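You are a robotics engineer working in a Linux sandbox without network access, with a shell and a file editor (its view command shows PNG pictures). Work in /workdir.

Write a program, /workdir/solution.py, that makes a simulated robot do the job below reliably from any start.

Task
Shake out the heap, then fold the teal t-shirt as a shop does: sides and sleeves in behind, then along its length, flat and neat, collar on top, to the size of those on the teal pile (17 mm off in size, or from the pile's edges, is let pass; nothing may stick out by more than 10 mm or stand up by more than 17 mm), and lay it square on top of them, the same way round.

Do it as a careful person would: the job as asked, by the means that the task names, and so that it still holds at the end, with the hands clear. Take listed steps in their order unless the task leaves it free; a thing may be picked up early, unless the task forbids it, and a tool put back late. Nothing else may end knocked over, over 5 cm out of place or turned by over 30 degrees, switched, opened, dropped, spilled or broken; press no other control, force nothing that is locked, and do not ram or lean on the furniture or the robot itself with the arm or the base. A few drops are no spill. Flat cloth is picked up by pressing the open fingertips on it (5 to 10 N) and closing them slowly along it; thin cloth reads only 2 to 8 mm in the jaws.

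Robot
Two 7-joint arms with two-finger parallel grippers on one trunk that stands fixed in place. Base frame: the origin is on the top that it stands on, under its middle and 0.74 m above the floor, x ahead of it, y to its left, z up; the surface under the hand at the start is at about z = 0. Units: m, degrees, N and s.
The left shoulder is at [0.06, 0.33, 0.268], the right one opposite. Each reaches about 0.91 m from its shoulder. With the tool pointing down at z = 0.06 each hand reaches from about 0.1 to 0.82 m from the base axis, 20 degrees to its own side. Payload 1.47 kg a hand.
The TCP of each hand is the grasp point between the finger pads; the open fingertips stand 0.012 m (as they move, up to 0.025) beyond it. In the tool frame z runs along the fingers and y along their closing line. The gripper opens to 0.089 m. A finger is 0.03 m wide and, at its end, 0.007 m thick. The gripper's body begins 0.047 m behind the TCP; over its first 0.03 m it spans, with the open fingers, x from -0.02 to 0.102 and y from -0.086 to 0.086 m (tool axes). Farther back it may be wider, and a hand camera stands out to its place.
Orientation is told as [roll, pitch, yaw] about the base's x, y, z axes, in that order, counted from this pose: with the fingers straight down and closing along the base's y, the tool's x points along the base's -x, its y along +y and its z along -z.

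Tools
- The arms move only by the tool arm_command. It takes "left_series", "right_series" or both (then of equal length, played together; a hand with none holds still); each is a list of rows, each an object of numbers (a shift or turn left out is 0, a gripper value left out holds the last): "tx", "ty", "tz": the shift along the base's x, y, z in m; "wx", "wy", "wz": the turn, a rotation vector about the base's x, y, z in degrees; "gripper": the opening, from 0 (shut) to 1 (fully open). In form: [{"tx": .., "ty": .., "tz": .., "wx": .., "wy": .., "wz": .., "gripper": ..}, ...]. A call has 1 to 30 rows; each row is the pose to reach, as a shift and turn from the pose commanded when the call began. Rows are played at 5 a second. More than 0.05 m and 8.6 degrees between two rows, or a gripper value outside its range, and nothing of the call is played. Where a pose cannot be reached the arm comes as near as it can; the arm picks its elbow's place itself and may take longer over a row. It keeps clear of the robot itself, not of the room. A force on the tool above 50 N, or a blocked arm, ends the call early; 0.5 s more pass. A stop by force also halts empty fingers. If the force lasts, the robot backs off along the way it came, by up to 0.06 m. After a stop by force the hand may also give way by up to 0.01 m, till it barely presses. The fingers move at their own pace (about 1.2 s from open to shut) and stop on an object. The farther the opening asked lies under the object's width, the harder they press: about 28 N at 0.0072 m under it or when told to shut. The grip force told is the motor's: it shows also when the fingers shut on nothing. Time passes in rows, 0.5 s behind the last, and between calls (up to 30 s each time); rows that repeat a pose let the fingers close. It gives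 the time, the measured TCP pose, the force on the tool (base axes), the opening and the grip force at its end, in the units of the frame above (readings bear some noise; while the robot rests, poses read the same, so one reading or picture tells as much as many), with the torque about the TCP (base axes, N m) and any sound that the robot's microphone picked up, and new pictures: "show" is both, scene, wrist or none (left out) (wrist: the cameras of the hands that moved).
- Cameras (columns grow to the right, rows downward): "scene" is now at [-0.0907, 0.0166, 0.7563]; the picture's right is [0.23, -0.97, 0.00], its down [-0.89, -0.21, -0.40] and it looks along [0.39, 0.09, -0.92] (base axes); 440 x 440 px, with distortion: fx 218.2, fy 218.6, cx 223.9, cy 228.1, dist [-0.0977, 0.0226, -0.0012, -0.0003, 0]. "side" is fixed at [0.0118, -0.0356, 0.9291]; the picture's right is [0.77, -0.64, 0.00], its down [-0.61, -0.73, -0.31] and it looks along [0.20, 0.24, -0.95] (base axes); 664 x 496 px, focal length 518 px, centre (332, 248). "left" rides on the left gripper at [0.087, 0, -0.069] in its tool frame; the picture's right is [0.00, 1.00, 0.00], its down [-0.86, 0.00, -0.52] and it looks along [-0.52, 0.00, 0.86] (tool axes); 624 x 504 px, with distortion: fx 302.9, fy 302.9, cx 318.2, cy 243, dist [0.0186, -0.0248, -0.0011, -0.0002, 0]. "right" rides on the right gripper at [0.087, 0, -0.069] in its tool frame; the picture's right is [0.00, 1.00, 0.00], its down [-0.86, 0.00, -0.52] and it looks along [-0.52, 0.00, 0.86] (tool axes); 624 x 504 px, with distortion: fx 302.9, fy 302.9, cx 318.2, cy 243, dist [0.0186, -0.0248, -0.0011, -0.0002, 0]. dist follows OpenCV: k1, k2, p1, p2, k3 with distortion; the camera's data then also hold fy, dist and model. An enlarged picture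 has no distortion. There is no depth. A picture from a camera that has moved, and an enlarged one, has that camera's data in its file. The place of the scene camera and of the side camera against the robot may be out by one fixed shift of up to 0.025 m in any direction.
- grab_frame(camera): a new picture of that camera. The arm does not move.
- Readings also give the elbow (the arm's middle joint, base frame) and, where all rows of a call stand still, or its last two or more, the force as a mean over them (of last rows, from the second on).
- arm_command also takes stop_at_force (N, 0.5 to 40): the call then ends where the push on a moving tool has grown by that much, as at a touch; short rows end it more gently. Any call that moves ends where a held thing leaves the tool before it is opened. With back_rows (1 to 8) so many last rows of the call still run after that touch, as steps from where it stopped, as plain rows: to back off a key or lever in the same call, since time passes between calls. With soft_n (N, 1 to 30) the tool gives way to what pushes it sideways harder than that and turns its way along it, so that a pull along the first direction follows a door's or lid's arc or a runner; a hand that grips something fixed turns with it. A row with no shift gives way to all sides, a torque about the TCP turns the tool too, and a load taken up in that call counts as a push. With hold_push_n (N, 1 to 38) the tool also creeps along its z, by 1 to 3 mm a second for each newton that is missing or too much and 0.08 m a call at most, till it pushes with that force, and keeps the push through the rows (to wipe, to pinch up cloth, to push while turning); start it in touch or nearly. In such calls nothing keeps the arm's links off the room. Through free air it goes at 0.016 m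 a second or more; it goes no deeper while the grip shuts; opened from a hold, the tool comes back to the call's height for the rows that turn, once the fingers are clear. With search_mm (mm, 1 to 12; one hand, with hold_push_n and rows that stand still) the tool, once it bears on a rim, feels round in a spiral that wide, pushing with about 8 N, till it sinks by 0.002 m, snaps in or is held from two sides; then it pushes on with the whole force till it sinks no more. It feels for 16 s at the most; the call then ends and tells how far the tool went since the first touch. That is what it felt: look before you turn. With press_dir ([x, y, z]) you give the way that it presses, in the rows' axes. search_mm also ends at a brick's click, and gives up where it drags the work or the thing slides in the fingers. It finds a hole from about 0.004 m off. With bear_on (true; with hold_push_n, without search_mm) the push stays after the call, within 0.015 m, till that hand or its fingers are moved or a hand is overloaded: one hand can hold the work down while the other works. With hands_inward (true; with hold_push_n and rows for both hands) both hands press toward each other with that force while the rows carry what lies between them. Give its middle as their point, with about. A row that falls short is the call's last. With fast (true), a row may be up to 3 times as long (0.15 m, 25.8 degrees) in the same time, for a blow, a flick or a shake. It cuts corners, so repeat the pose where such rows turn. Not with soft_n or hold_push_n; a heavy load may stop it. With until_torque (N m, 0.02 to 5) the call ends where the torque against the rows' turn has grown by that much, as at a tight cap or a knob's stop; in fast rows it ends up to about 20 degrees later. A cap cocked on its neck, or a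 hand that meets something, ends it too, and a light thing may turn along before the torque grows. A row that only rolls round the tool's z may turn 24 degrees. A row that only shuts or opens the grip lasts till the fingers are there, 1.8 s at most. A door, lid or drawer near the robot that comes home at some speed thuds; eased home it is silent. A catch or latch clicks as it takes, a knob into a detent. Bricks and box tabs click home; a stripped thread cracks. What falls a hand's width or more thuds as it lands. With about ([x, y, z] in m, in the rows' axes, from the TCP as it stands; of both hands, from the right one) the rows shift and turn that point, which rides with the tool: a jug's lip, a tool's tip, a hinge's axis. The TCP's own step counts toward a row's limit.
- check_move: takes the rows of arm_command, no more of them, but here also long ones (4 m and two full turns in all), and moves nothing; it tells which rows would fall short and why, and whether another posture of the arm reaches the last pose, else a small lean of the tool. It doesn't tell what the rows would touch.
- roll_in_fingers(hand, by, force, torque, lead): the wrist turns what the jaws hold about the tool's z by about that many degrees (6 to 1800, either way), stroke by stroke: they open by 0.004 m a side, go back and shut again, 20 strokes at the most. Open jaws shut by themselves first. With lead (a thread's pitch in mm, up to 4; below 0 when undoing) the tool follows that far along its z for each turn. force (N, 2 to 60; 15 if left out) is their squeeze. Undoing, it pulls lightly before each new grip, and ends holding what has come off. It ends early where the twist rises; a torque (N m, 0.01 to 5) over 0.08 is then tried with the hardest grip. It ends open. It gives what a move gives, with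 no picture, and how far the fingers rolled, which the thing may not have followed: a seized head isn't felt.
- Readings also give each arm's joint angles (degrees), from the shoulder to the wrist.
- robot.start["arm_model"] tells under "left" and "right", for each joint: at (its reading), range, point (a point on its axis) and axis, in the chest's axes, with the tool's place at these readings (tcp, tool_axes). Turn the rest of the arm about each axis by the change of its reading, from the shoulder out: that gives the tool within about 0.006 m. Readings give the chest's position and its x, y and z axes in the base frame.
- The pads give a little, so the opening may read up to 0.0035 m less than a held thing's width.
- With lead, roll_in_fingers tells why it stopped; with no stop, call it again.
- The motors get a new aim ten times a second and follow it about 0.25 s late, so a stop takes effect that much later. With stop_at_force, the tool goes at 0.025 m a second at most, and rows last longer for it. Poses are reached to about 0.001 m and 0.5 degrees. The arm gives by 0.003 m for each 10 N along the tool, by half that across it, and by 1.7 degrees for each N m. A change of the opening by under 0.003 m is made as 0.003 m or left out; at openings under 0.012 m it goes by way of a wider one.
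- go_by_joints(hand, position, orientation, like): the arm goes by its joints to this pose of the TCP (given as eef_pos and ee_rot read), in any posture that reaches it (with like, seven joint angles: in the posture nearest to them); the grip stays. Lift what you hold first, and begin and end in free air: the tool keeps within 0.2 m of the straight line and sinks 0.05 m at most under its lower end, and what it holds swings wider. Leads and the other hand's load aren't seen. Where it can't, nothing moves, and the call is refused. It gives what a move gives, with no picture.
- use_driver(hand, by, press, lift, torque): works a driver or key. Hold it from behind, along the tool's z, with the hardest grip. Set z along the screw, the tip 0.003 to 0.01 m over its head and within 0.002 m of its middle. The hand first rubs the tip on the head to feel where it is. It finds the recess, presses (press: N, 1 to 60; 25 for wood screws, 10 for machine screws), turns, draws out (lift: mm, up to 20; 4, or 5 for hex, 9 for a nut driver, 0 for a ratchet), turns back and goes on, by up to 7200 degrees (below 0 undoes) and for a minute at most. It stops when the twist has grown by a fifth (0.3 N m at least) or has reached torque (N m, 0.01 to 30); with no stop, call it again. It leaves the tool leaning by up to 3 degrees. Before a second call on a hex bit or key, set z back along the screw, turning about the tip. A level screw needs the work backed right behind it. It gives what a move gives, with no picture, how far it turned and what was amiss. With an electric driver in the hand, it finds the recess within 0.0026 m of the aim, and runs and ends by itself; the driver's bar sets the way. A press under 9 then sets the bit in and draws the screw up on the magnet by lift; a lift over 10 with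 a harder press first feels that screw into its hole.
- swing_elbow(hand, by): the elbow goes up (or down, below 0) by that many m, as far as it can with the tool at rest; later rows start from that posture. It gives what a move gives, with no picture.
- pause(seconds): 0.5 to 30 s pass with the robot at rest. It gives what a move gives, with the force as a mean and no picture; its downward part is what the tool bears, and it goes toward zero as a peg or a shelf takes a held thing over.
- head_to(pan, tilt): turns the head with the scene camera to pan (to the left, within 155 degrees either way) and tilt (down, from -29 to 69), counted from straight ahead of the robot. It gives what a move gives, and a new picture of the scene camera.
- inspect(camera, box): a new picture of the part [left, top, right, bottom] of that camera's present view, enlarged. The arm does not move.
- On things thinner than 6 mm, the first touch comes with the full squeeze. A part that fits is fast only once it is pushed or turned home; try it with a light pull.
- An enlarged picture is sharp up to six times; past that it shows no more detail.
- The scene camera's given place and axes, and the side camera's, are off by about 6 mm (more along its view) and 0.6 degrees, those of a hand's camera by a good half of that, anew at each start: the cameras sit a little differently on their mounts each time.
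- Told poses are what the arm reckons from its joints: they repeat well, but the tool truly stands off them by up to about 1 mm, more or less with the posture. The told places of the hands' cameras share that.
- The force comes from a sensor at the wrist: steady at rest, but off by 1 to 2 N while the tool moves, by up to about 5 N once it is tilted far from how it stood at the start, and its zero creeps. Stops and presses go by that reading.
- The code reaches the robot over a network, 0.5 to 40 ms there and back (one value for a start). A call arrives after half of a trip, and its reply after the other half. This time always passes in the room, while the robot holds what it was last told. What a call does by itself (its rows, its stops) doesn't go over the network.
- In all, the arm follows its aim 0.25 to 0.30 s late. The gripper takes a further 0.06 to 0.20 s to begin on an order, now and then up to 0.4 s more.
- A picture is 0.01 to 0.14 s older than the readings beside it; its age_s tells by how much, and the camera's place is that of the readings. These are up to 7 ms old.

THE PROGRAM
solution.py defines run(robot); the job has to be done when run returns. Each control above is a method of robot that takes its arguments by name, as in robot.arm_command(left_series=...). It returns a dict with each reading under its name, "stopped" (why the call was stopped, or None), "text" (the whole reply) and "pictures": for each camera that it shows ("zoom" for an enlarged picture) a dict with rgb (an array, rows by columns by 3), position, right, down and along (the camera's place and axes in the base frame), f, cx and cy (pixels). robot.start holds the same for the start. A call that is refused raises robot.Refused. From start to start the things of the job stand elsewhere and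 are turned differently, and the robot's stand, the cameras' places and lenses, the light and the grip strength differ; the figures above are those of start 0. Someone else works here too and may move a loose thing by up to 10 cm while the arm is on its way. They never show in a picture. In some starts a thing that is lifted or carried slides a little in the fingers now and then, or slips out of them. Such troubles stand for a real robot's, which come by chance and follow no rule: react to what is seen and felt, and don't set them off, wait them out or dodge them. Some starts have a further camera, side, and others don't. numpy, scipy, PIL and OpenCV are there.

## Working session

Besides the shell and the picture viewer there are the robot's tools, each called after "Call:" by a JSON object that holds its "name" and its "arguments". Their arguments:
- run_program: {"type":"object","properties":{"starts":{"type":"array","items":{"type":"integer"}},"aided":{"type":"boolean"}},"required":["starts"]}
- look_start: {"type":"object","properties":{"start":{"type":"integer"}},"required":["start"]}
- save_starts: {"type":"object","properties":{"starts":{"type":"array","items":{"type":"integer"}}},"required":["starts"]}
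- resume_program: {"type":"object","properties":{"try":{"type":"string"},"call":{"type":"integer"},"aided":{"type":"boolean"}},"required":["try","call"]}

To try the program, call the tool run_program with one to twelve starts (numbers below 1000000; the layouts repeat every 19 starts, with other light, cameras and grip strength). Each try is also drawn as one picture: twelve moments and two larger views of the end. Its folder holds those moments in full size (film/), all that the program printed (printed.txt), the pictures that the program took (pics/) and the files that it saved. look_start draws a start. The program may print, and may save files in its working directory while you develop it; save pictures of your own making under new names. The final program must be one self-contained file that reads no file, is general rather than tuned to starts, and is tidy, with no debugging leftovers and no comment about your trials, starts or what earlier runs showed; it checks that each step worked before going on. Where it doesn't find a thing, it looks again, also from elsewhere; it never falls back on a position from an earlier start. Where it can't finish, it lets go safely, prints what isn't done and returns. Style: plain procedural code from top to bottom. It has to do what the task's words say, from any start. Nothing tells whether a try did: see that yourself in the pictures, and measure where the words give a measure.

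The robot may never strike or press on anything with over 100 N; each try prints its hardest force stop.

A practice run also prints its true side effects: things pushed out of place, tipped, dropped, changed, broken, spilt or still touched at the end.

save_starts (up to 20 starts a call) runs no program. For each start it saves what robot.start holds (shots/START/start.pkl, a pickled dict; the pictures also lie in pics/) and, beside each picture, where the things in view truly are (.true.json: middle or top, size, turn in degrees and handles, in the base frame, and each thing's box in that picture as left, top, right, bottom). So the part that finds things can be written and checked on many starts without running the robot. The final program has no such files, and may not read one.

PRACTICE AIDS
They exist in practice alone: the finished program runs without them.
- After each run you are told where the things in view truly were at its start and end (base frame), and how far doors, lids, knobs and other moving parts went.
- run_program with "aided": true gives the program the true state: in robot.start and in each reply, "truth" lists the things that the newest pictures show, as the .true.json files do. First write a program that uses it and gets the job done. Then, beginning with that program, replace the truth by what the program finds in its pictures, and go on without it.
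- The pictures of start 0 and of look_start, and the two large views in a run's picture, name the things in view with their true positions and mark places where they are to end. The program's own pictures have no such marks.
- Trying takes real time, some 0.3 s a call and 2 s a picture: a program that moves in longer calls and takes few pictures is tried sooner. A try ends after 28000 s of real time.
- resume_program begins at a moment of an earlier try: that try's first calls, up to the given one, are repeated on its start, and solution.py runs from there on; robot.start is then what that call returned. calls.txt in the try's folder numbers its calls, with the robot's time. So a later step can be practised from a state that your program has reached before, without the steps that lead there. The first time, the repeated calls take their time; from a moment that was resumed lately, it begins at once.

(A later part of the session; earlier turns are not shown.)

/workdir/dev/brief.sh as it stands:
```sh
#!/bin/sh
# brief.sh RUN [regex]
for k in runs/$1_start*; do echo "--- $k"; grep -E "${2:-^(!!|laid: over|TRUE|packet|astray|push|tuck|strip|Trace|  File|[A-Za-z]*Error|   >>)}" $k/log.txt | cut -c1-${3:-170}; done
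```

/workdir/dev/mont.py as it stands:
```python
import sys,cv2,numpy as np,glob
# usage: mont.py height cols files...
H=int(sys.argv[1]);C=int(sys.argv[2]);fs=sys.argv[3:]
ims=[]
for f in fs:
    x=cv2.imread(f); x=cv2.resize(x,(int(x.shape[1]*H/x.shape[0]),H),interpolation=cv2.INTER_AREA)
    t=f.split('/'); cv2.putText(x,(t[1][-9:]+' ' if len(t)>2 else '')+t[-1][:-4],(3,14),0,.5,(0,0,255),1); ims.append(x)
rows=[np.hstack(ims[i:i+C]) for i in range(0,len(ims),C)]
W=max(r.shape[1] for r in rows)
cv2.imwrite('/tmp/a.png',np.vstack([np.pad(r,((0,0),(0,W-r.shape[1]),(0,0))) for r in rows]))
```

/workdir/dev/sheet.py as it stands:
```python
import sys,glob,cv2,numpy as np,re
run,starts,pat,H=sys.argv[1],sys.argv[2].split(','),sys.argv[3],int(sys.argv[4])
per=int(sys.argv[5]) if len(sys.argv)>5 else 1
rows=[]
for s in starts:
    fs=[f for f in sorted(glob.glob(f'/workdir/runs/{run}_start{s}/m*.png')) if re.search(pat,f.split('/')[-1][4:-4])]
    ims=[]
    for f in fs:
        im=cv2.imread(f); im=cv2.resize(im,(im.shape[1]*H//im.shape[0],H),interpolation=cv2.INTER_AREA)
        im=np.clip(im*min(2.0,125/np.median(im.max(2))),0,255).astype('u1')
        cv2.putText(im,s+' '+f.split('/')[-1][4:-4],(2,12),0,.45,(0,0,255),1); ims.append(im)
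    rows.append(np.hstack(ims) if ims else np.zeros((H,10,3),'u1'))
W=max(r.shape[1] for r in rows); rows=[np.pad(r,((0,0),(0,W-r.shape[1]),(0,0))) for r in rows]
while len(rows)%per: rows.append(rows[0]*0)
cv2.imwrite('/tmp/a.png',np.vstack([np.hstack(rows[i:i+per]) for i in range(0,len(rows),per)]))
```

```bash
cd /workdir; sh dev/brief.sh 036 '^(!!|laid: over|TRUE|packet|astray|push|tuck|gauged|end)' 200 | grep -v -A30 start43 | head -150; sh dev/brief.sh 036 '^(laid: over|TRUE|packet|astray|push|tuck|gauged|end)' 190 | head -120
```

```text
--- runs/036_start38
gauged {'centre': [0.133, 0.546], 'up': [0.969, -0.247], 'length': 0.228, 'width': 0.187, 'top': 0.034} -14.3
packet 0.206 0.188 fill 0.94 -178.8
push left 0.023 [0.433 0.348] 0 [0.055, 0.654, -0.009, 120.834, 5.125, -8.587] 183.3
gauged {'centre': [0.431, 0.351], 'up': [0.974, -0.228], 'length': 0.227, 'width': 0.185, 'top': 0.033} -13.2
laid: over [-0.011  0.004  0.009  0.006] top 0.05 257.3
TRUE  mid [-1. -0.] [[-95, -83], [112, -97], [115, 74], [-91, 89]] top 0.081 pile seen off [1. 4.] 0.8
tuck left 0.009 [0.494, 0.252, 0.044, -13.155, 0.0, 0.0]
laid: over [-0.012  0.003  0.     0.006] top 0.048 268.9
TRUE  mid [1. 1.] [[-92, -85], [113, -86], [115, 76], [-91, 89]] top 0.082 pile seen off [1. 4.] 0.8
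laid: over [-0.01   0.004  0.002  0.006] top 0.04 296.1
TRUE  mid [2. 1.] [[-96, -84], [113, -91], [117, 81], [-93, 87]] top 0.074 pile seen off [1. 4.] 0.8
astray 0.357 [ 0.298 -0.197] 1
push left 0.006 [0.133 0.548] 0 [0.56, 0.285, -0.009, -13.155, -9.738, 2.276] 296.1
astray 0.029 [ 0.005 -0.026] 7
TRUE final mid [-4.  1.] [[-107, -77], [99, -102], [119, 71], [-92, 94]] top 0.075 pile seen off [ 7. -5.] -9.0
end t 315.2 | l [0.376, 0.513, 0.224] F-0.2 gap 0.0889 q[-18, -24, -10, 142, -5, 57, 4] | r [0.425, -0.349, 0.225] F-0.2 gap 0.0889 q[18, -25, -19, 141, -10, 57, 8]
--- runs/036_start39
gauged {'centre': [0.262, -0.013], 'up': [-0.904, 0.427], 'length': 0.229, 'width': 0.183, 'top': 0.032} 154.7
packet 0.21 0.185 fill 0.917 -19.3
gauged {'centre': [0.262, -0.013], 'up': [-0.904, 0.428], 'length': 0.228, 'width': 0.182, 'top': 0.033} 154.7
laid: over [-0.006  0.016  0.005  0.001] top 0.045 187.9
TRUE  mid [-7.  0.] [[-93, 90], [-102, -83], [103, -91], [103, 84]] top 0.08 pile seen off [1. 2.] 0.7
tuck left 0.016 [0.194, -0.061, 0.044, -25.317, 0.0, 0.0]
tuck left 0.005 [0.262, 0.08, 0.044, -25.317, 0.0, 0.0]
laid: over [-0.006 -0.003  0.004  0.001] top 0.048 206.4
TRUE  mid [-7. -2.] [[-90, 89], [-103, -84], [100, -94], [106, 68]] top 0.084 pile seen off [1. 2.] 0.7
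laid: over [-0.006 -0.003  0.007  0.004] top 0.041 232.1
TRUE  mid [-5. -3.] [[-90, 89], [-104, -84], [107, -95], [110, 69]] top 0.075 pile seen off [1. 2.] 0.7
laid: over [-0.006 -0.002  0.006  0.004] top 0.041 254.4
TRUE  mid [-5. -3.] [[-92, 90], [-103, -85], [107, -95], [101, 80]] top 0.075 pile seen off [1. 2.] 0.7
laid: over [-0.006 -0.002  0.007  0.004] top 0.039 267.7
TRUE  mid [-5. -4.] [[-91, 89], [-103, -85], [109, -95], [103, 79]] top 0.075 pile seen off [1. 2.] 0.7
astray 0.0 [0. 0.] 0
TRUE final mid [-5. -4.] [[-91, 89], [-103, -85], [109, -95], [103, 79]] top 0.075 pile seen off [1. 2.] 0.7
end t 272.1 | l [0.377, 0.513, 0.225] F0.1 gap 0.0887 q[-31, -23, 1, 141, 0, 56, 0] | r [0.426, -0.35, 0.225] F-0.2 gap 0.0884 q[-1, -23, -1, 141, 0, 57, 0]
--- runs/036_start41
gauged {'centre': [0.09, 0.512], 'up': [0.998, -0.068], 'length': 0.232, 'width': 0.183, 'top': 0.034} -3.9
packet 0.214 0.178 fill 0.913 -178.9
push left 0.003 [0.469 0.268] -40 [-0.007, 0.599, -0.009, 130.902, 6.548, -7.558] 213.8
push right 0.013 [0.467 0.32 ] 40 [0.275, 0.203, -0.009, 10.848, 9.821, 1.882] 248.2
gauged {'centre': [0.463, 0.321], 'up': [0.835, -0.55], 'length': 0.228, 'width': 0.179, 'top': 0.034} -33.4
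!! Halt an arm was stopped
laid: over [-0.004  0.004  0.005  0.004] top 0.045 307.3
TRUE  mid [-7. -0.] [[-104, -81], [112, -80], [108, 86], [-94, 90]] top 0.081 pile seen off [-2.  2.] 0.6
laid: over [-0.002 -0.     0.007  0.003] top 0.036 331.8
TRUE  mid [-8. -1.] [[-107, -82], [114, -82], [108, 87], [-101, 87]] top 0.073 pile seen off [-2.  2.] 0.6
astray 0.421 [ 0.374 -0.187] -29
push left 0.006 [0.089 0.508] 30 [0.576, 0.237, -0.009, -33.356, -8.353, 5.498] 331.8
astray 0.022 [-0.001 -0.022] 1
TRUE final mid [-11.  -2.] [[-112, -83], [111, -84], [107, 84], [-104, 87]] top 0.073 pile seen off [ 0. -7.] -0.2
end t 352.3 | l [0.378, 0.512, 0.225] F-0.1 gap 0.0887 q[-55, -25, 23, 141, 11, 57, -9] | r [0.426, -0.348, 0.225] F-0.4 gap 0.0887 q[4, -23, -6, 141, -3, 57, 2]
--- runs/036_start42
gauged {'centre': [0.272, -0.028], 'up': [-0.822, 0.569], 'length': 0.227, 'width': 0.181, 'top': 0.033} 145.3
packet 0.213 0.175 fill 0.917 -19.7
gauged {'centre': [0.272, -0.029], 'up': [-0.822, 0.569], 'length': 0.227, 'width': 0.182, 'top': 0.033} 145.3
laid: over [-0.007  0.001 -0.004  0.004] top 0.05 232.0
TRUE  mid [-4.  6.] [[-99, 88], [-92, -80], [112, -77], [108, 86]] top 0.086 pile seen off [-1.  4.] 0.3
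laid: over [-0.004  0.001 -0.002  0.003] top 0.041 257.1
TRUE  mid [-4.  6.] [[-104, 89], [-92, -80], [113, -78], [110, 88]] top 0.078 pile seen off [-1.  4.] 0.3
astray 0.0 [0. 0.] 0
TRUE final mid [-4.  6.] [[-104, 89], [-92, -80], [113, -78], [110, 88]] top 0.078 pile seen off [-1.  4.] 0.3
end t 261.8 | l [0.377, 0.512, 0.226] F0.0 gap 0.089 q[-43, -24, 12, 141, 6, 57, -5] | r [0.425, -0.349, 0.225] F0.1 gap 0.089 q[-8, -23, 4, 141, 2, 57, -2]
--- runs/036_start43
gauged {'centre': [0.049, 0.511], 'up': [1.0, 0.01], 'length': 0.228, 'width': 0.196, 'top': 0.034} 0.6
packet 0.222 0.199 fill 0.867 -179.7
gauged {'centre': [0.049, 0.51], 'up': [1.0, 0.011], 'length': 0.228, 'width': 0.192, 'top': 0.034} 0.6
!! Halt the way is not free
packet 0.138 0.23 fill 0.644 -179.2
!! Spoilt the folded shirt is not of the pile's size
!! Halt the fingers did not get hold of the cloth
!! Slip [{'left': array([ 0.45888302,  0.16629832,  0.33      , 50.89689752,  0.        
end t 320.6 | l [0.377, 0.512, 0.225] F0.2 gap 0.0888 q[-166, 31, 141, 141, -22, 60, 19] | r [0.424, -0.349, 0.225] F0.0 gap 0.0888 q[-13, -24, 9, 141, 4, 57, -3]
--- runs/036_start45
gauged {'centre': [0.22, -0.097], 'up': [-0.911, 0.413], 'length': 0.228, 'width': 0.182, 'top': 0.034} 155.6
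!! Spoilt the shirt does not lie open
!! Spoilt the hem does not lie open
!! Spoilt the shirt lies face up
!! Spoilt the hem is out of reach
end t 322.5 | l [0.376, 0.512, 0.225] F0.0 gap 0.0889 q[-30, -23, 1, 141, 0, 57, 0] | r [0.426, -0.348, 0.225] F0.3 gap 0.0889 q[1, -23, -4, 141, -2, 56, 1]
--- runs/036_start46
gauged {'centre': [0.256, -0.042], 'up': [-0.506, 0.863], 'length': 0.226, 'width': 0.182, 'top': 0.034} 120.4
packet 0.207 0.188 fill 0.935 -24.0
gauged {'centre': [0.256, -0.043], 'up': [-0.504, 0.864], 'length': 0.229, 'width': 0.183, 'top': 0.032} 120.3
laid: over [-0.007  0.012  0.006  0.001] top 0.05 203.3
TRUE  mid [-6.  2.] [[-94, -92], [114, -87], [94, 97], [-95, 88]] top 0.082 pile seen off [-3.  4.] 0.3
tuck left 0.012 [0.158, -0.029, 0.043, -59.742, -12.597, 21.594]
tuck left 0.006 [0.307, 0.038, 0.043, -59.742, 0.0, 0.0]
laid: over [-0.007 -0.001  0.004  0.002] top 0.051 223.6
TRUE  mid [-5.  1.] [[-93, -93], [113, -87], [94, 79], [-94, 88]] top 0.084 pile seen off [-3.  4.] 0.3
laid: over [-0.005  0.     0.004  0.005] top 0.04 255.6
TRUE  mid [-5.  2.] [[-94, -92], [118, -87], [100, 82], [-97, 87]] top 0.074 pile seen off [-3.  4.] 0.3
astray 0.0 [0. 0.] 0
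TRUE final mid [-5.  2.] [[-94, -92], [118, -87], [100, 82], [-97, 87]] top 0.074 pile seen off [-3.  4.] 0.3
end t 260.2 | l [0.378, 0.512, 0.225] F0.1 gap 0.0888 q[10, -29, -36, 141, -20, 60, 17] | r [0.425, -0.349, 0.225] F0.3 gap 0.0888 q[-10, -24, 6, 141, 3, 56, -3]
--- runs/036_start48
gauged {'centre': [0.142, 0.528], 'up': [0.996, -0.088], 'length': 0.229, 'width': 0.191, 'top': 0.033} -5.1
packet 0.216 0.186 fill 0.909 -177.8
push left 0.016 [0.461 0.308] -30 [0.045, 0.621, -0.009, 130.073, 6.438, -7.652] 207.9
gauged {'centre': [0.459, 0.314], 'up': [0.846, -0.534], 'length': 0.228, 'width': 0.186, 'top': 0.034} -32.3
laid: over [-0.007  0.009  0.003  0.006] top 0.043 274.9
TRUE  mid [-3.  4.] [[-94, -87], [121, -75], [110, 101], [-95, 88]] top 0.082 pile seen off [1. 3.] 0.7
tuck left 0.009 [0.531, 0.366, 0.045, -32.271, 0.0, 0.0]
laid: over [-0.008  0.002  0.003  0.007] top 0.045 286.3
TRUE  mid [-2.  3.] [[-94, -88], [121, -76], [106, 96], [-94, 87]] top 0.083 pile seen off [1. 3.] 0.7
laid: over [-0.005  0.001  0.004  0.005] top 0.036 316.0
TRUE  mid [-2.  2.] [[-95, -88], [127, -74], [111, 96], [-97, 89]] top 0.077 pile seen off [1. 3.] 0.7
astray 0.386 [ 0.319 -0.214] -27
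push left 0.014 [0.141 0.528] 30 [0.566, 0.218, -0.009, -32.271, -8.455, 5.339] 316.0
astray 0.257 [ 0.005 -0.017] -171
push left 0.011 [0.241 0.448] -50 [0.035, 0.59, -0.009, 139.193, 7.569, -6.535] 334.1
astray 0.262 [ 0.111 -0.073] 150
push left 0.008 [0.181 0.488] -10 [0.377, 0.386, -0.009, -34.638, -8.228, 5.684] 351.8
astray 0.219 [ 0.043 -0.043] 140
push right 0.007 [0.161 0.508] -10 [0.267, 0.368, -0.009, -44.484, -7.134, 7.007] 368.9
!! Halt the pile is not back in its place
astray 0.207 [ 0.015 -0.023] 137
push left 0.034 [0.201 0.448] -20 [0.076, 0.623, -0.009, 132.147, 6.71, -7.414] 393.8
astray 0.208 [ 0.06  -0.075] 123
push right 0.009 [0.181 0.508] 0 [0.252, 0.322, -0.009, -61.971, -4.699, 8.827] 409.8
astray 0.197 [ 0.028 -0.021] 129
push left 0.025 [0.181 0.488] -10 [0.119, 0.643, -0.009, 124.295, 5.635, -8.261] 428.8
astray 0.194 [ 0.041 -0.033] 124
push left 0.025 [0.201 0.468] -10 [0.124, 0.623, -0.009, 119.456, 4.918, -8.707] 443.3
!! Halt the pile is not back in its place
astray 0.196 [ 0.061 -0.054] 119
push left 0.03 [0.201 0.468] 0 [0.241, 0.6, -0.009, 68.944, -3.593, -9.332] 462.9
astray 0.196 [ 0.061 -0.054] 119
push left 0.032 [0.201 0.468] 0 [0.241, 0.6, -0.009, 69.004, -3.583, -9.336] 477.4
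astray 0.196 [ 0.061 -0.055] 119
push left 0.032 [0.201 0.468] 0 [0.241, 0.6, -0.009, 69.025, -3.58, -9.337] 490.4
astray 0.196 [ 0.061 -0.055] 119
push left 0.034 [0.201 0.468] 0 [0.241, 0.599, -0.009, 69.023, -3.58, -9.337] 503.6
!! Halt the pile is not back in its place
astray 0.196 [ 0.06  -0.055] 119
push left 0.026 [0.201 0.468] 0 [0.24, 0.599, -0.009, 68.973, -3.588, -9.334] 520.7
astray 0.196 [ 0.06  -0.055] 119
push left 0.028 [0.201 0.468] 0 [0.241, 0.599, -0.009, 69.029, -3.579, -9.338] 533.5
astray 0.196 [ 0.061 -0.055] 119
push left 0.03 [0.201 0.468] 0 [0.241, 0.6, -0.009, 68.979, -3.587, -9.334] 546.5
astray 0.196 [ 0.06  -0.055] 119
push left 0.027 [0.201 0.468] 0 [0.24, 0.599, -0.009, 69.024, -3.58, -9.337] 559.5
!! Halt the pile is not back in its place
TRUE final mid [-1.  1.] [[-96, -88], [127, -73], [115, 95], [-89, 86]] top 0.083 pile seen off [-2.  1.] -177.0
end t 577.9 | l [0.377, 0.513, 0.225] F0.0 gap 0.0888 q[-10, -24, -17, 141, -8, 58, 7] | r [0.425, -0.349, 0.226] F0.4 gap 0.0884 q[0, -23, -2, 141, -1, 57, 0]
--- runs/036_start51
gauged {'centre': [0.1, 0.555], 'up': [0.963, 0.269], 'length': 0.237, 'width': 0.187, 'top': 0.032} 15.6
!! Slip [{'left': array([  0.1975    ,   0.14302903,   0.44625   , -90.        ,
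!! Spoilt the hem does not lie open
!! Slip [{'left': array([ 5.90000000e-01,  1.17798064e-15,  5.00000000e-02, -3.19081069e
--- runs/036_start38
gauged {'centre': [0.133, 0.546], 'up': [0.969, -0.247], 'length': 0.228, 'width': 0.187, 'top': 0.034} -14.3
packet 0.206 0.188 fill 0.94 -178.8
push left 0.023 [0.433 0.348] 0 [0.055, 0.654, -0.009, 120.834, 5.125, -8.587] 183.3
gauged {'centre': [0.431, 0.351], 'up': [0.974, -0.228], 'length': 0.227, 'width': 0.185, 'top': 0.033} -13.2
laid: over [-0.011  0.004  0.009  0.006] top 0.05 257.3
TRUE  mid [-1. -0.] [[-95, -83], [112, -97], [115, 74], [-91, 89]] top 0.081 pile seen off [1. 4.] 0.8
tuck left 0.009 [0.494, 0.252, 0.044, -13.155, 0.0, 0.0]
laid: over [-0.012  0.003  0.     0.006] top 0.048 268.9
TRUE  mid [1. 1.] [[-92, -85], [113, -86], [115, 76], [-91, 89]] top 0.082 pile seen off [1. 4.] 0.8
laid: over [-0.01   0.004  0.002  0.006] top 0.04 296.1
TRUE  mid [2. 1.] [[-96, -84], [113, -91], [117, 81], [-93, 87]] top 0.074 pile seen off [1. 4.] 0.8
astray 0.357 [ 0.298 -0.197] 1
push left 0.006 [0.133 0.548] 0 [0.56, 0.285, -0.009, -13.155, -9.738, 2.276] 296.1
astray 0.029 [ 0.005 -0.026] 7
TRUE final mid [-4.  1.] [[-107, -77], [99, -102], [119, 71], [-92, 94]] top 0.075 pile seen off [ 7. -5.] -9.0
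end t 315.2 | l [0.376, 0.513, 0.224] F-0.2 gap 0.0889 q[-18, -24, -10, 142, -5, 57, 4] | r [0.425, -0.349, 0.225] F-0.2 gap 0.0889 q[18, -25, -19, 141, -10, 57, 8]
--- runs/036_start39
gauged {'centre': [0.262, -0.013], 'up': [-0.904, 0.427], 'length': 0.229, 'width': 0.183, 'top': 0.032} 154.7
packet 0.21 0.185 fill 0.917 -19.3
gauged {'centre': [0.262, -0.013], 'up': [-0.904, 0.428], 'length': 0.228, 'width': 0.182, 'top': 0.033} 154.7
laid: over [-0.006  0.016  0.005  0.001] top 0.045 187.9
TRUE  mid [-7.  0.] [[-93, 90], [-102, -83], [103, -91], [103, 84]] top 0.08 pile seen off [1. 2.] 0.7
tuck left 0.016 [0.194, -0.061, 0.044, -25.317, 0.0, 0.0]
tuck left 0.005 [0.262, 0.08, 0.044, -25.317, 0.0, 0.0]
laid: over [-0.006 -0.003  0.004  0.001] top 0.048 206.4
TRUE  mid [-7. -2.] [[-90, 89], [-103, -84], [100, -94], [106, 68]] top 0.084 pile seen off [1. 2.] 0.7
laid: over [-0.006 -0.003  0.007  0.004] top 0.041 232.1
TRUE  mid [-5. -3.] [[-90, 89], [-104, -84], [107, -95], [110, 69]] top 0.075 pile seen off [1. 2.] 0.7
laid: over [-0.006 -0.002  0.006  0.004] top 0.041 254.4
TRUE  mid [-5. -3.] [[-92, 90], [-103, -85], [107, -95], [101, 80]] top 0.075 pile seen off [1. 2.] 0.7
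laid: over [-0.006 -0.002  0.007  0.004] top 0.039 267.7
TRUE  mid [-5. -4.] [[-91, 89], [-103, -85], [109, -95], [103, 79]] top 0.075 pile seen off [1. 2.] 0.7
astray 0.0 [0. 0.] 0
TRUE final mid [-5. -4.] [[-91, 89], [-103, -85], [109, -95], [103, 79]] top 0.075 pile seen off [1. 2.] 0.7
end t 272.1 | l [0.377, 0.513, 0.225] F0.1 gap 0.0887 q[-31, -23, 1, 141, 0, 56, 0] | r [0.426, -0.35, 0.225] F-0.2 gap 0.0884 q[-1, -23, -1, 141, 0, 57, 0]
--- runs/036_start41
gauged {'centre': [0.09, 0.512], 'up': [0.998, -0.068], 'length': 0.232, 'width': 0.183, 'top': 0.034} -3.9
packet 0.214 0.178 fill 0.913 -178.9
push left 0.003 [0.469 0.268] -40 [-0.007, 0.599, -0.009, 130.902, 6.548, -7.558] 213.8
push right 0.013 [0.467 0.32 ] 40 [0.275, 0.203, -0.009, 10.848, 9.821, 1.882] 248.2
gauged {'centre': [0.463, 0.321], 'up': [0.835, -0.55], 'length': 0.228, 'width': 0.179, 'top': 0.034} -33.4
laid: over [-0.004  0.004  0.005  0.004] top 0.045 307.3
TRUE  mid [-7. -0.] [[-104, -81], [112, -80], [108, 86], [-94, 90]] top 0.081 pile seen off [-2.  2.] 0.6
laid: over [-0.002 -0.     0.007  0.003] top 0.036 331.8
TRUE  mid [-8. -1.] [[-107, -82], [114, -82], [108, 87], [-101, 87]] top 0.073 pile seen off [-2.  2.] 0.6
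astray 0.421 [ 0.374 -0.187] -29
push left 0.006 [0.089 0.508] 30 [0.576, 0.237, -0.009, -33.356, -8.353, 5.498] 331.8
astray 0.022 [-0.001 -0.022] 1
TRUE final mid [-11.  -2.] [[-112, -83], [111, -84], [107, 84], [-104, 87]] top 0.073 pile seen off [ 0. -7.] -0.2
end t 352.3 | l [0.378, 0.512, 0.225] F-0.1 gap 0.0887 q[-55, -25, 23, 141, 11, 57, -9] | r [0.426, -0.348, 0.225] F-0.4 gap 0.0887 q[4, -23, -6, 141, -3, 57, 2]
--- runs/036_start42
gauged {'centre': [0.272, -0.028], 'up': [-0.822, 0.569], 'length': 0.227, 'width': 0.181, 'top': 0.033} 145.3
packet 0.213 0.175 fill 0.917 -19.7
gauged {'centre': [0.272, -0.029], 'up': [-0.822, 0.569], 'length': 0.227, 'width': 0.182, 'top': 0.033} 145.3
laid: over [-0.007  0.001 -0.004  0.004] top 0.05 232.0
TRUE  mid [-4.  6.] [[-99, 88], [-92, -80], [112, -77], [108, 86]] top 0.086 pile seen off [-1.  4.] 0.3
laid: over [-0.004  0.001 -0.002  0.003] top 0.041 257.1
TRUE  mid [-4.  6.] [[-104, 89], [-92, -80], [113, -78], [110, 88]] top 0.078 pile seen off [-1.  4.] 0.3
astray 0.0 [0. 0.] 0
TRUE final mid [-4.  6.] [[-104, 89], [-92, -80], [113, -78], [110, 88]] top 0.078 pile seen off [-1.  4.] 0.3
end t 261.8 | l [0.377, 0.512, 0.226] F0.0 gap 0.089 q[-43, -24, 12, 141, 6, 57, -5] | r [0.425, -0.349, 0.225] F0.1 gap 0.089 q[-8, -23, 4, 141, 2, 57, -2]
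--- runs/036_start43
gauged {'centre': [0.049, 0.511], 'up': [1.0, 0.01], 'length': 0.228, 'width': 0.196, 'top': 0.034} 0.6
packet 0.222 0.199 fill 0.867 -179.7
gauged {'centre': [0.049, 0.51], 'up': [1.0, 0.011], 'length': 0.228, 'width': 0.192, 'top': 0.034} 0.6
packet 0.138 0.23 fill 0.644 -179.2
end t 320.6 | l [0.377, 0.512, 0.225] F0.2 gap 0.0888 q[-166, 31, 141, 141, -22, 60, 19] | r [0.424, -0.349, 0.225] F0.0 gap 0.0888 q[-13, -24, 9, 141, 4, 57, -3]
--- runs/036_start45
gauged {'centre': [0.22, -0.097], 'up': [-0.911, 0.413], 'length': 0.228, 'width': 0.182, 'top': 0.034} 155.6
end t 322.5 | l [0.376, 0.512, 0.225] F0.0 gap 0.0889 q[-30, -23, 1, 141, 0, 57, 0] | r [0.426, -0.348, 0.225] F0.3 gap 0.0889 q[1, -23, -4, 141, -2, 56, 1]
--- runs/036_start46
gauged {'centre': [0.256, -0.042], 'up': [-0.506, 0.863], 'length': 0.226, 'width': 0.182, 'top': 0.034} 120.4
packet 0.207 0.188 fill 0.935 -24.0
gauged {'centre': [0.256, -0.043], 'up': [-0.504, 0.864], 'length': 0.229, 'width': 0.183, 'top': 0.032} 120.3
laid: over [-0.007  0.012  0.006  0.001] top 0.05 203.3
TRUE  mid [-6.  2.] [[-94, -92], [114, -87], [94, 97], [-95, 88]] top 0.082 pile seen off [-3.  4.] 0.3
tuck left 0.012 [0.158, -0.029, 0.043, -59.742, -12.597, 21.594]
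tuck left 0.006 [0.307, 0.038, 0.043, -59.742, 0.0, 0.0]
laid: over [-0.007 -0.001  0.004  0.002] top 0.051 223.6
TRUE  mid [-5.  1.] [[-93, -93], [113, -87], [94, 79], [-94, 88]] top 0.084 pile seen off [-3.  4.] 0.3
laid: over [-0.005  0.     0.004  0.005] top 0.04 255.6
TRUE  mid [-5.  2.] [[-94, -92], [118, -87], [100, 82], [-97, 87]] top 0.074 pile seen off [-3.  4.] 0.3
astray 0.0 [0. 0.] 0
TRUE final mid [-5.  2.] [[-94, -92], [118, -87], [100, 82], [-97, 87]] top 0.074 pile seen off [-3.  4.] 0.3
end t 260.2 | l [0.378, 0.512, 0.225] F0.1 gap 0.0888 q[10, -29, -36, 141, -20, 60, 17] | r [0.425, -0.349, 0.225] F0.3 gap 0.0888 q[-10, -24, 6, 141, 3, 56, -3]
--- runs/036_start48
gauged {'centre': [0.142, 0.528], 'up': [0.996, -0.088], 'length': 0.229, 'width': 0.191, 'top': 0.033} -5.1
packet 0.216 0.186 fill 0.909 -177.8
push left 0.016 [0.461 0.308] -30 [0.045, 0.621, -0.009, 130.073, 6.438, -7.652] 207.9
gauged {'centre': [0.459, 0.314], 'up': [0.846, -0.534], 'length': 0.228, 'width': 0.186, 'top': 0.034} -32.3
laid: over [-0.007  0.009  0.003  0.006] top 0.043 274.9
TRUE  mid [-3.  4.] [[-94, -87], [121, -75], [110, 101], [-95, 88]] top 0.082 pile seen off [1. 3.] 0.7
tuck left 0.009 [0.531, 0.366, 0.045, -32.271, 0.0, 0.0]
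laid: over [-0.008  0.002  0.003  0.007] top 0.045 286.3
TRUE  mid [-2.  3.] [[-94, -88], [121, -76], [106, 96], [-94, 87]] top 0.083 pile seen off [1. 3.] 0.7
laid: over [-0.005  0.001  0.004  0.005] top 0.036 316.0
TRUE  mid [-2.  2.] [[-95, -88], [127, -74], [111, 96], [-97, 89]] top 0.077 pile seen off [1. 3.] 0.7
astray 0.386 [ 0.319 -0.214] -27
push left 0.014 [0.141 0.528] 30 [0.566, 0.218, -0.009, -32.271, -8.455, 5.339] 316.0
astray 0.257 [ 0.005 -0.017] -171
push left 0.011 [0.241 0.448] -50 [0.035, 0.59, -0.009, 139.193, 7.569, -6.535] 334.1
astray 0.262 [ 0.111 -0.073] 150
push left 0.008 [0.181 0.488] -10 [0.377, 0.386, -0.009, -34.638, -8.228, 5.684] 351.8
astray 0.219 [ 0.043 -0.043] 140
push right 0.007 [0.161 0.508] -10 [0.267, 0.368, -0.009, -44.484, -7.134, 7.007] 368.9
astray 0.207 [ 0.015 -0.023] 137
push left 0.034 [0.201 0.448] -20 [0.076, 0.623, -0.009, 132.147, 6.71, -7.414] 393.8
astray 0.208 [ 0.06  -0.075] 123
push right 0.009 [0.181 0.508] 0 [0.252, 0.322, -0.009, -61.971, -4.699, 8.827] 409.8
astray 0.197 [ 0.028 -0.021] 129
push left 0.025 [0.181 0.488] -10 [0.119, 0.643, -0.009, 124.295, 5.635, -8.261] 428.8
astray 0.194 [ 0.041 -0.033] 124
push left 0.025 [0.201 0.468] -10 [0.124, 0.623, -0.009, 119.456, 4.918, -8.707] 443.3
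astray 0.196 [ 0.061 -0.054] 119
push left 0.03 [0.201 0.468] 0 [0.241, 0.6, -0.009, 68.944, -3.593, -9.332] 462.9
astray 0.196 [ 0.061 -0.054] 119
push left 0.032 [0.201 0.468] 0 [0.241, 0.6, -0.009, 69.004, -3.583, -9.336] 477.4
astray 0.196 [ 0.061 -0.055] 119
push left 0.032 [0.201 0.468] 0 [0.241, 0.6, -0.009, 69.025, -3.58, -9.337] 490.4
```

```bash
cd /workdir; F=""; for k in 38 39 41 42 46 52; do F="$F $(ls runs/036_start$k/m*rpiled.png | tail -1)"; done; python3 dev/mont.py 320 2 $F; cat runs/036_start38/printed.txt | tail -5
```

```text
(no output)
```

View /tmp/a.png

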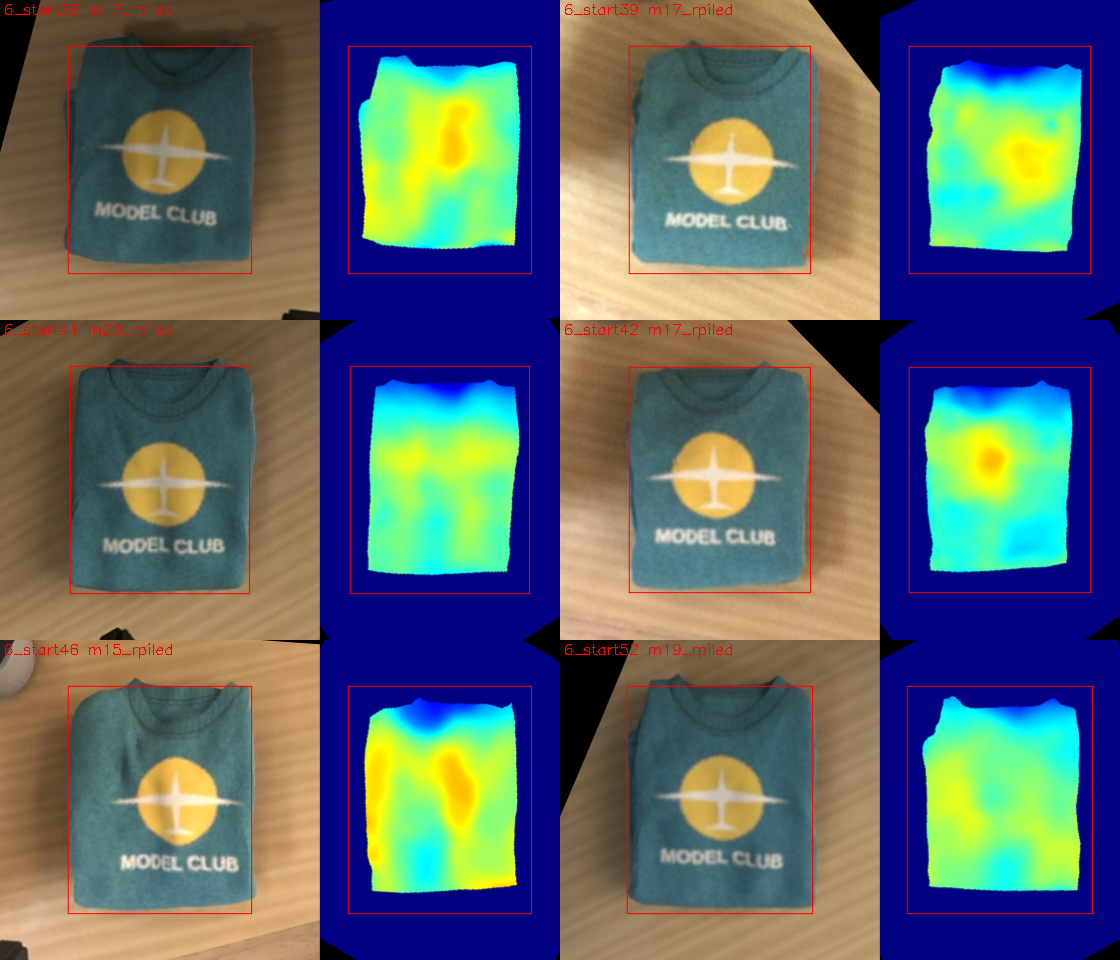

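```bash
cd /workdir; grep -E '^(open|neck|side|strip|hem )|truth \{' runs/036_start46/log.txt | cut -c1-230 | sed -n 4,22p; python3 dev/sheet.py 036 46,38 'first|open|side|packet' 250 1
```

```text
    truth {'centre': [0.485, 0.274, 0.032], 'corners': [[0.605, 0.254, 0.004], [0.593, 0.309, 0.004], [0.368, 0.324, 0.008], [0.384, 0.236, 0.002]], 'top_z': 0.111, 'lies_open': 0.2, 'neck': [0.41, 0.231, 0.005]}
    truth {'centre': [0.501, 0.257, 0.007], 'corners': [[0.491, 0.0, 0.004], [0.651, 0.454, 0.017], [0.386, 0.468, 0.003], [0.273, 0.18, 0.002]], 'top_z': 0.029, 'lies_open': 0.67, 'neck': [0.487, 0.264, 0.006]}
hem 0.305 [[0.386, 0.465], [0.276, 0.181]] area 0.0932
hem room 0.025 {'left': [0.392, 0.441, 0.002, 68.827, 0.0, 0.0], 'right': [0.296, 0.195, 0.002, 68.827, 0.0, 0.0]}
    truth {'centre': [0.463, 0.236, 0.005], 'corners': [[0.547, 0.04, 0.009], [0.656, 0.354, 0.006], [0.319, 0.461, 0.001], [0.199, 0.16, 0.006]], 'top_z': 0.037, 'lies_open': 0.92, 'neck': [0.649, 0.169, 0.002]}
open -20 [0.254 0.306] width 0.318 lengths [0.405 0.403] 0.428 sleeves [ 0.201 -0.199] area 0.1343
neck -0.003
side [0.083 0.09 ] [0.078 0.076 0.075 0.073 0.106 0.105 0.088] other [0.16  0.158 0.181]
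    truth {'centre': [0.451, 0.209, 0.007], 'corners': [[0.546, 0.043, 0.01], [0.671, 0.238, 0.005], [0.279, 0.385, 0.013], [0.2, 0.168, 0.006]], 'top_z': 0.041, 'lies_open': 0.68, 'neck': [0.647, 0.173, 0.002]}
side [0.083 0.09 ] [ 0.     0.002  0.001 -0.003 -0.008 -0.01  -0.013] other [0.15  0.151 0.174]
side [0.082 0.101] [0.068 0.065 0.062 0.058 0.085 0.073 0.051] other [0.083 0.084 0.08 ]
    truth {'centre': [0.456, 0.224, 0.008], 'corners': [[0.583, 0.071, 0.006], [0.671, 0.238, 0.005], [0.272, 0.378, 0.013], [0.219, 0.22, 0.002]], 'top_z': 0.038, 'lies_open': 0.53, 'neck': [0.647, 0.172, 0.002]}
side [0.082 0.101] [ 0.009  0.005  0.004 -0.    -0.002  0.001  0.004] other [0.079 0.086 0.084]
strip widths [0.169 0.178 0.179 0.18  0.186 0.187] middles [-0.006  0.001  0.004  0.004  0.003  0.002] length 0.429 all 0.189 -2.2
    truth {'centre': [0.53, 0.194, 0.014], 'corners': [[0.593, 0.076, 0.019], [0.668, 0.219, 0.002], [0.475, 0.312, 0.017], [0.413, 0.146, 0.029]], 'top_z': 0.037, 'lies_open': 0.27, 'neck': [0.635, 0.175, 0.002]}
    truth {'centre': [0.53, 0.194, 0.014], 'corners': [[0.593, 0.076, 0.019], [0.668, 0.219, 0.002], [0.475, 0.312, 0.017], [0.413, 0.146, 0.029]], 'top_z': 0.037, 'lies_open': 0.27, 'neck': [0.635, 0.175, 0.002]}
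    truth {'centre': [0.53, 0.194, 0.014], 'corners': [[0.593, 0.076, 0.019], [0.668, 0.219, 0.002], [0.475, 0.312, 0.017], [0.413, 0.146, 0.029]], 'top_z': 0.037, 'lies_open': 0.27, 'neck': [0.635, 0.175, 0.002]}
    truth {'centre': [0.53, 0.194, 0.014], 'corners': [[0.593, 0.076, 0.019], [0.668, 0.219, 0.002], [0.475, 0.312, 0.017], [0.413, 0.146, 0.029]], 'top_z': 0.037, 'lies_open': 0.27, 'neck': [0.635, 0.175, 0.002]}
    truth {'centre': [0.259, -0.045, 0.057], 'corners': [[0.385, -0.074, 0.063], [0.276, 0.103, 0.044], [0.127, -0.006, 0.054], [0.229, -0.165, 0.06]], 'top_z': 0.082, 'lies_open': 0.29, 'neck': [0.219, 0.066, 0.043]}
```

View /tmp/a.png

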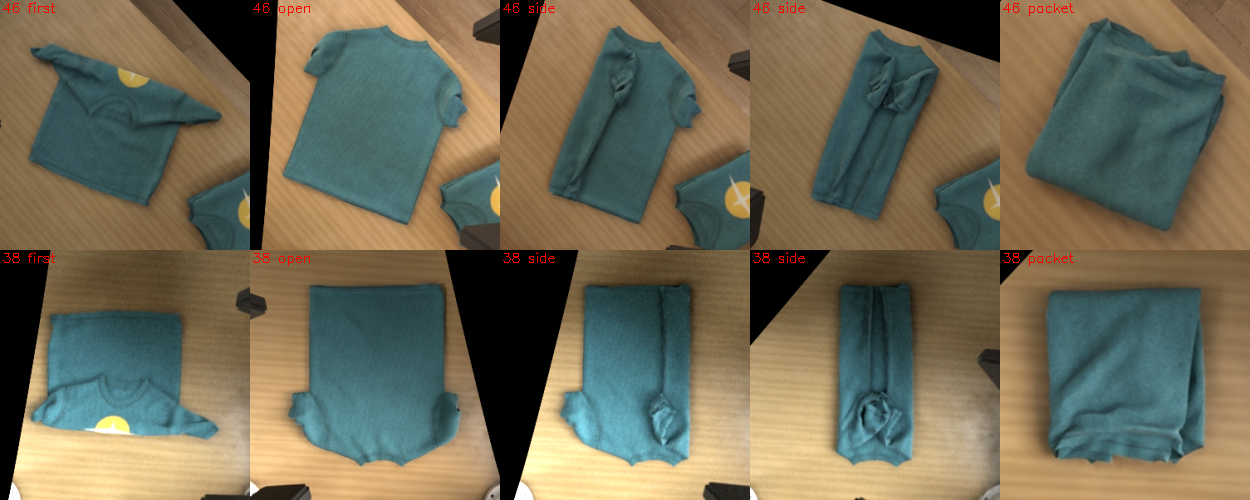

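```bash
cd /workdir; grep -E -A8 '^== carry' runs/036_start41/log.txt | cut -c1-420 | grep -v truth; grep -E '>>' runs/036_start41/log.txt runs/032_start3/log.txt | cut -c1-520; echo; grep -vE 'truth|elbow|press|mount' runs/036_start45/log.txt | cut -c1-200 | sed -n 6,60p
```

```text
== carry 275.1
carry 0.025 {'left': ([0.388, 0.069, 0.001, 91.106, 0.193, -9.998], [0.414, 0.436, 0.065, 56.644, 7.136, -34.628]), 'right': ([0.39, -0.063, 0.001, 91.106, -0.579, 29.994], [0.338, 0.321, 0.065, 56.644, 29.129, -1.217])}
   press {'l': (10.3, 0.001), 'r': (9.7, 0.001)}
   press {'l': (6.9, 0.0031), 'r': (7.2, 0.0028)}
pinched t 284.8 | l [0.39, 0.056, 0.034] F10.4 gap 0.008 q[-9, 15, 44, 143, -8, 19, 132] | r [0.391, -0.062, 0.036] F9.6 gap 0.0071 q[33, 10, 0, 143, 72, 26, -124]
down t 292.8 | l [0.423, 0.426, 0.09] F0.3 gap 0.0068 q[-37, 4, 6, 139, 40, 55, -3] | r [0.355, 0.319, 0.09] F0.3 gap 0.0065 q[77, 52, -7, 67, -28, 54, 32]
   >> 295.5 stopped in row 7 (left hand): the arm was blocked (arm near the other arm); the commanded pose is now the measured one [([0.1211, 0.3711, 0.556], [0.4188, 0.4293, 0.0918]), ([0.121, -0.0719, 0.403], [0.3493, 0.3229, 0.0918])]
!! Halt an arm was stopped
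      elbow right 301.9 [0.043 0.061 0.079] [0.033 0.017 0.006]
runs/036_start41/log.txt:   >> 295.5 stopped in row 7 (left hand): the arm was blocked (arm near the other arm); the commanded pose is now the measured one [([0.1211, 0.3711, 0.556], [0.4188, 0.4293, 0.0918]), ([0.121, -0.0719, 0.403], [0.3493, 0.3229, 0.0918])]
runs/032_start3/log.txt:   >> 323.9 stopped in row 7 (left hand): the arm was blocked (arm near the other arm); the commanded pose is now the measured one [([0.0939, 0.353, 0.5628], [0.312, 0.4439, 0.099]), ([0.1459, -0.0901, 0.4209], [0.2408, 0.3395, 0.0961])]

shirt [array([ 0.24, -0.1 ]), array([0.5 , 0.28])] [np.True_, np.False_]
clutter 58 [-0.12 -0.17] [-0.01 -0.1 ]
pile {'centre': [0.221, -0.097], 'up': [-0.91, 0.414], 'length': 0.224, 'width': 0.18, 'top': 0.04} 155.5
relief pile median 0.034 p95 0.041 p99.5 0.043
gauged {'centre': [0.22, -0.097], 'up': [-0.911, 0.413], 'length': 0.228, 'width': 0.182, 'top': 0.034} 155.6
work place [0.45 0.22] -10 -0.12
== spread 20.2
both ends: room 0.022 {'right': [0.38, 0.31, 0.0, 11.17, 19.62, 3.88], 'left': [0.59, 0.26, 0.0, -7.99, 0.0, 0.0]}
pinched t 38.6 | r [0.388, 0.312, 0.032] F4.7 gap 0.0035 q[57, 57, 14, 67, -39, 49, 77] | l [0.591, 0.261, 0.03] F7.3 gap 0.0038 q[27, 30, -21, 112, 16, 39, -12]
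      tight 41.2 [array([0.01, 0.  ]), array([0.01, 0.  ])]
stretch 0.16 2.3
lettering 0.01
      tight 49.0 [array([0.023, 0.001]), array([0.162, 0.154])]
laid t 58.2 | l [0.586, 0.352, 0.033] F5.5 gap 0.0032 q[-8, 27, 5, 115, -3, 37, 85] | r [0.531, 0.052, 0.035] F6.5 gap 0.0032 q[12, 45, 33, 92, -29, 51, -48]
== lay_by_hem 60.5
hem 0.302 [[0.494, 0.332], [0.396, 0.046]] area 0.0486
hem room 0.025 {'left': [0.501, 0.309, 0.002, 71.086, 0.0, 0.0], 'right': [0.416, 0.061, 0.002, 71.086, 0.0, 0.0]}
pinched t 74.3 | l [0.502, 0.31, 0.03] F7.5 gap 0.0028 q[-9, 16, 11, 134, -6, 29, 78] | r [0.417, 0.062, 0.029] F6.1 gap 0.0024 q[17, 32, 31, 113, -25, 40, -6]
laid t 84.2 | l [0.275, 0.384, 0.034] F0.8 gap 0.0024 q[-18, -10, 4, 164, 2, 41, 63] | r [0.229, 0.118, 0.031] F1.4 gap 0.0024 q[30, 26, 38, 125, -28, 36, 9]
== check_open 87.4
open -7 [0.277 0.253] width 0.273 lengths [0.149 0.144] 0.199 sleeves [ 0.183 -0.183] area 0.0547
!! Spoilt the shirt does not lie open
== spread 90.0
both ends: room 0.025 {'left': [0.38, 0.41, 0.0, 81.58, 0.0, 0.0], 'right': [0.32, 0.08, 0.0, 77.83, 0.0, 0.0]}
pinched t 102.0 | l [0.377, 0.409, 0.03] F5.6 gap 0.0035 q[-19, -1, 5, 158, 0, 22, 67] | r [0.316, 0.078, 0.027] F4.5 gap 0.0035 q[20, 26, 37, 125, -27, 35, 0]
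stretch 0.249 3.0
lettering 0.01
laid t 116.1 | l [0.601, 0.44, 0.031] F0.5 gap 0.0032 q[-15, 31, 3, 109, -2, 39, 72] | r [0.516, -0.038, 0.03] F1.3 gap 0.0024 q[0, 35, 34, 110, -29, 43, -26]
== lay_by_hem 117.4
hem 0.234 [[0.324, 0.344], [0.258, 0.12]] area 0.0943
!! Spoilt the hem does not lie open
== spread 120.5
both ends: room 0.025 {'right': [0.27, 0.15, 0.0, 16.36, 0.0, 0.0], 'left': [0.59, 0.43, 0.0, 54.54, 0.0, 0.0]}
pinched t 132.9 | r [0.27, 0.156, 0.027] F5.0 gap 0.0024 q[37, 32, 31, 113, -25, 40, 68] | l [0.596, 0.431, 0.03] F6.6 gap 0.0038 q[-15, 30, 5, 110, -4, 39, 47]
stretch 0.25 3.4
lettering 0.03
      tight 141.4 [array([0.026, 0.001]), array([0.2  , 0.068])]
laid t 146.2 | l [0.602, 0.441, 0.032] F3.4 gap 0.0035 q[-12, 31, 1, 108, 0, 40, 83] | r [0.515, -0.038, 0.031] F0.7 gap 0.0024 q[3, 34, 31, 110, -26, 42, -6]
== lay_by_hem 147.6
hem 0.303 [[0.32, 0.423], [0.264, 0.125]] area 0.1031
hem room 0.025 {'left': [0.33, 0.401, 0.002, 79.357, -1.847, -9.828], 'right': [0.282, 0.142, 0.002, 79.357, 0.0, 0.0]}
pinched t 169.2 | l [0.33, 0.391, 0.03] F5.3 gap 0.0038 q[-26, -7, 11, 163, 21, 29, 44] | r [0.283, 0.143, 0.028] F3.4 gap 0.0046 q[58, 27, 6, 116, -4, 35, -11]
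laid t 177.8 | l [0.275, 0.384, 0.033] F0.4 gap 0.0035 q[-33, -11, 20, 164, 7, 41, 60] | r [0.229, 0.117, 0.032] F1.9 gap 0.0035 q[63, 20, 5, 126, -3, 32, -8]
== check_open 180.3
open -7 [0.22  0.257] width 0.316 lengths [0.403 0.403] 0.428 sleeves [ 0.191 -0.184] area 0.1335
!! Spoilt the shirt lies face up
== spread 183.0
both ends: room 0.025 {'left': [0.59, 0.38, 0.0, 44.08, 0.0, 0.0], 'right': [0.53, 0.04, 0.0, 121.22, 0.0, 0.0]}
pinched t 192.4 | l [0.589, 0.384, 0.029] F7.2 gap 0.0046 q[-15, 28, 9, 114, -7, 37, 43] | r [0.535, 0.044, 0.029] F4.7 gap 0.0046 q[38, 39, 0, 94, 0, 45, -83]
stretch 0.192 2.9
lettering 0.72
change hands: room 0.016 ('left', 'right') {'left': [0.58, 0.21, 0.01, -13.11, 0.0, -0.0], 'right': [0.2, 0.11, 0.01, 72.92, 0.0, 0.0]} 199.1
both ends: room 0.025 {'right': [0.55, 0.21, 0.0, 1.55, 19.99, 0.54], 'left': [0.19, 0.12, 0.0, 27.06, -26.72, -13.65]}
pinched t 218.7 | r [0.561, 0.213, 0.031] F4.9 gap 0.0038 q[52, 59, -2, 63, -17, 45, 60] | l [0.192, 0.116, 0.03] F7.5 gap 0.0028 q[6, -5, 34, 162, 46, 45, 28]
stretch 0.217 2.1
```

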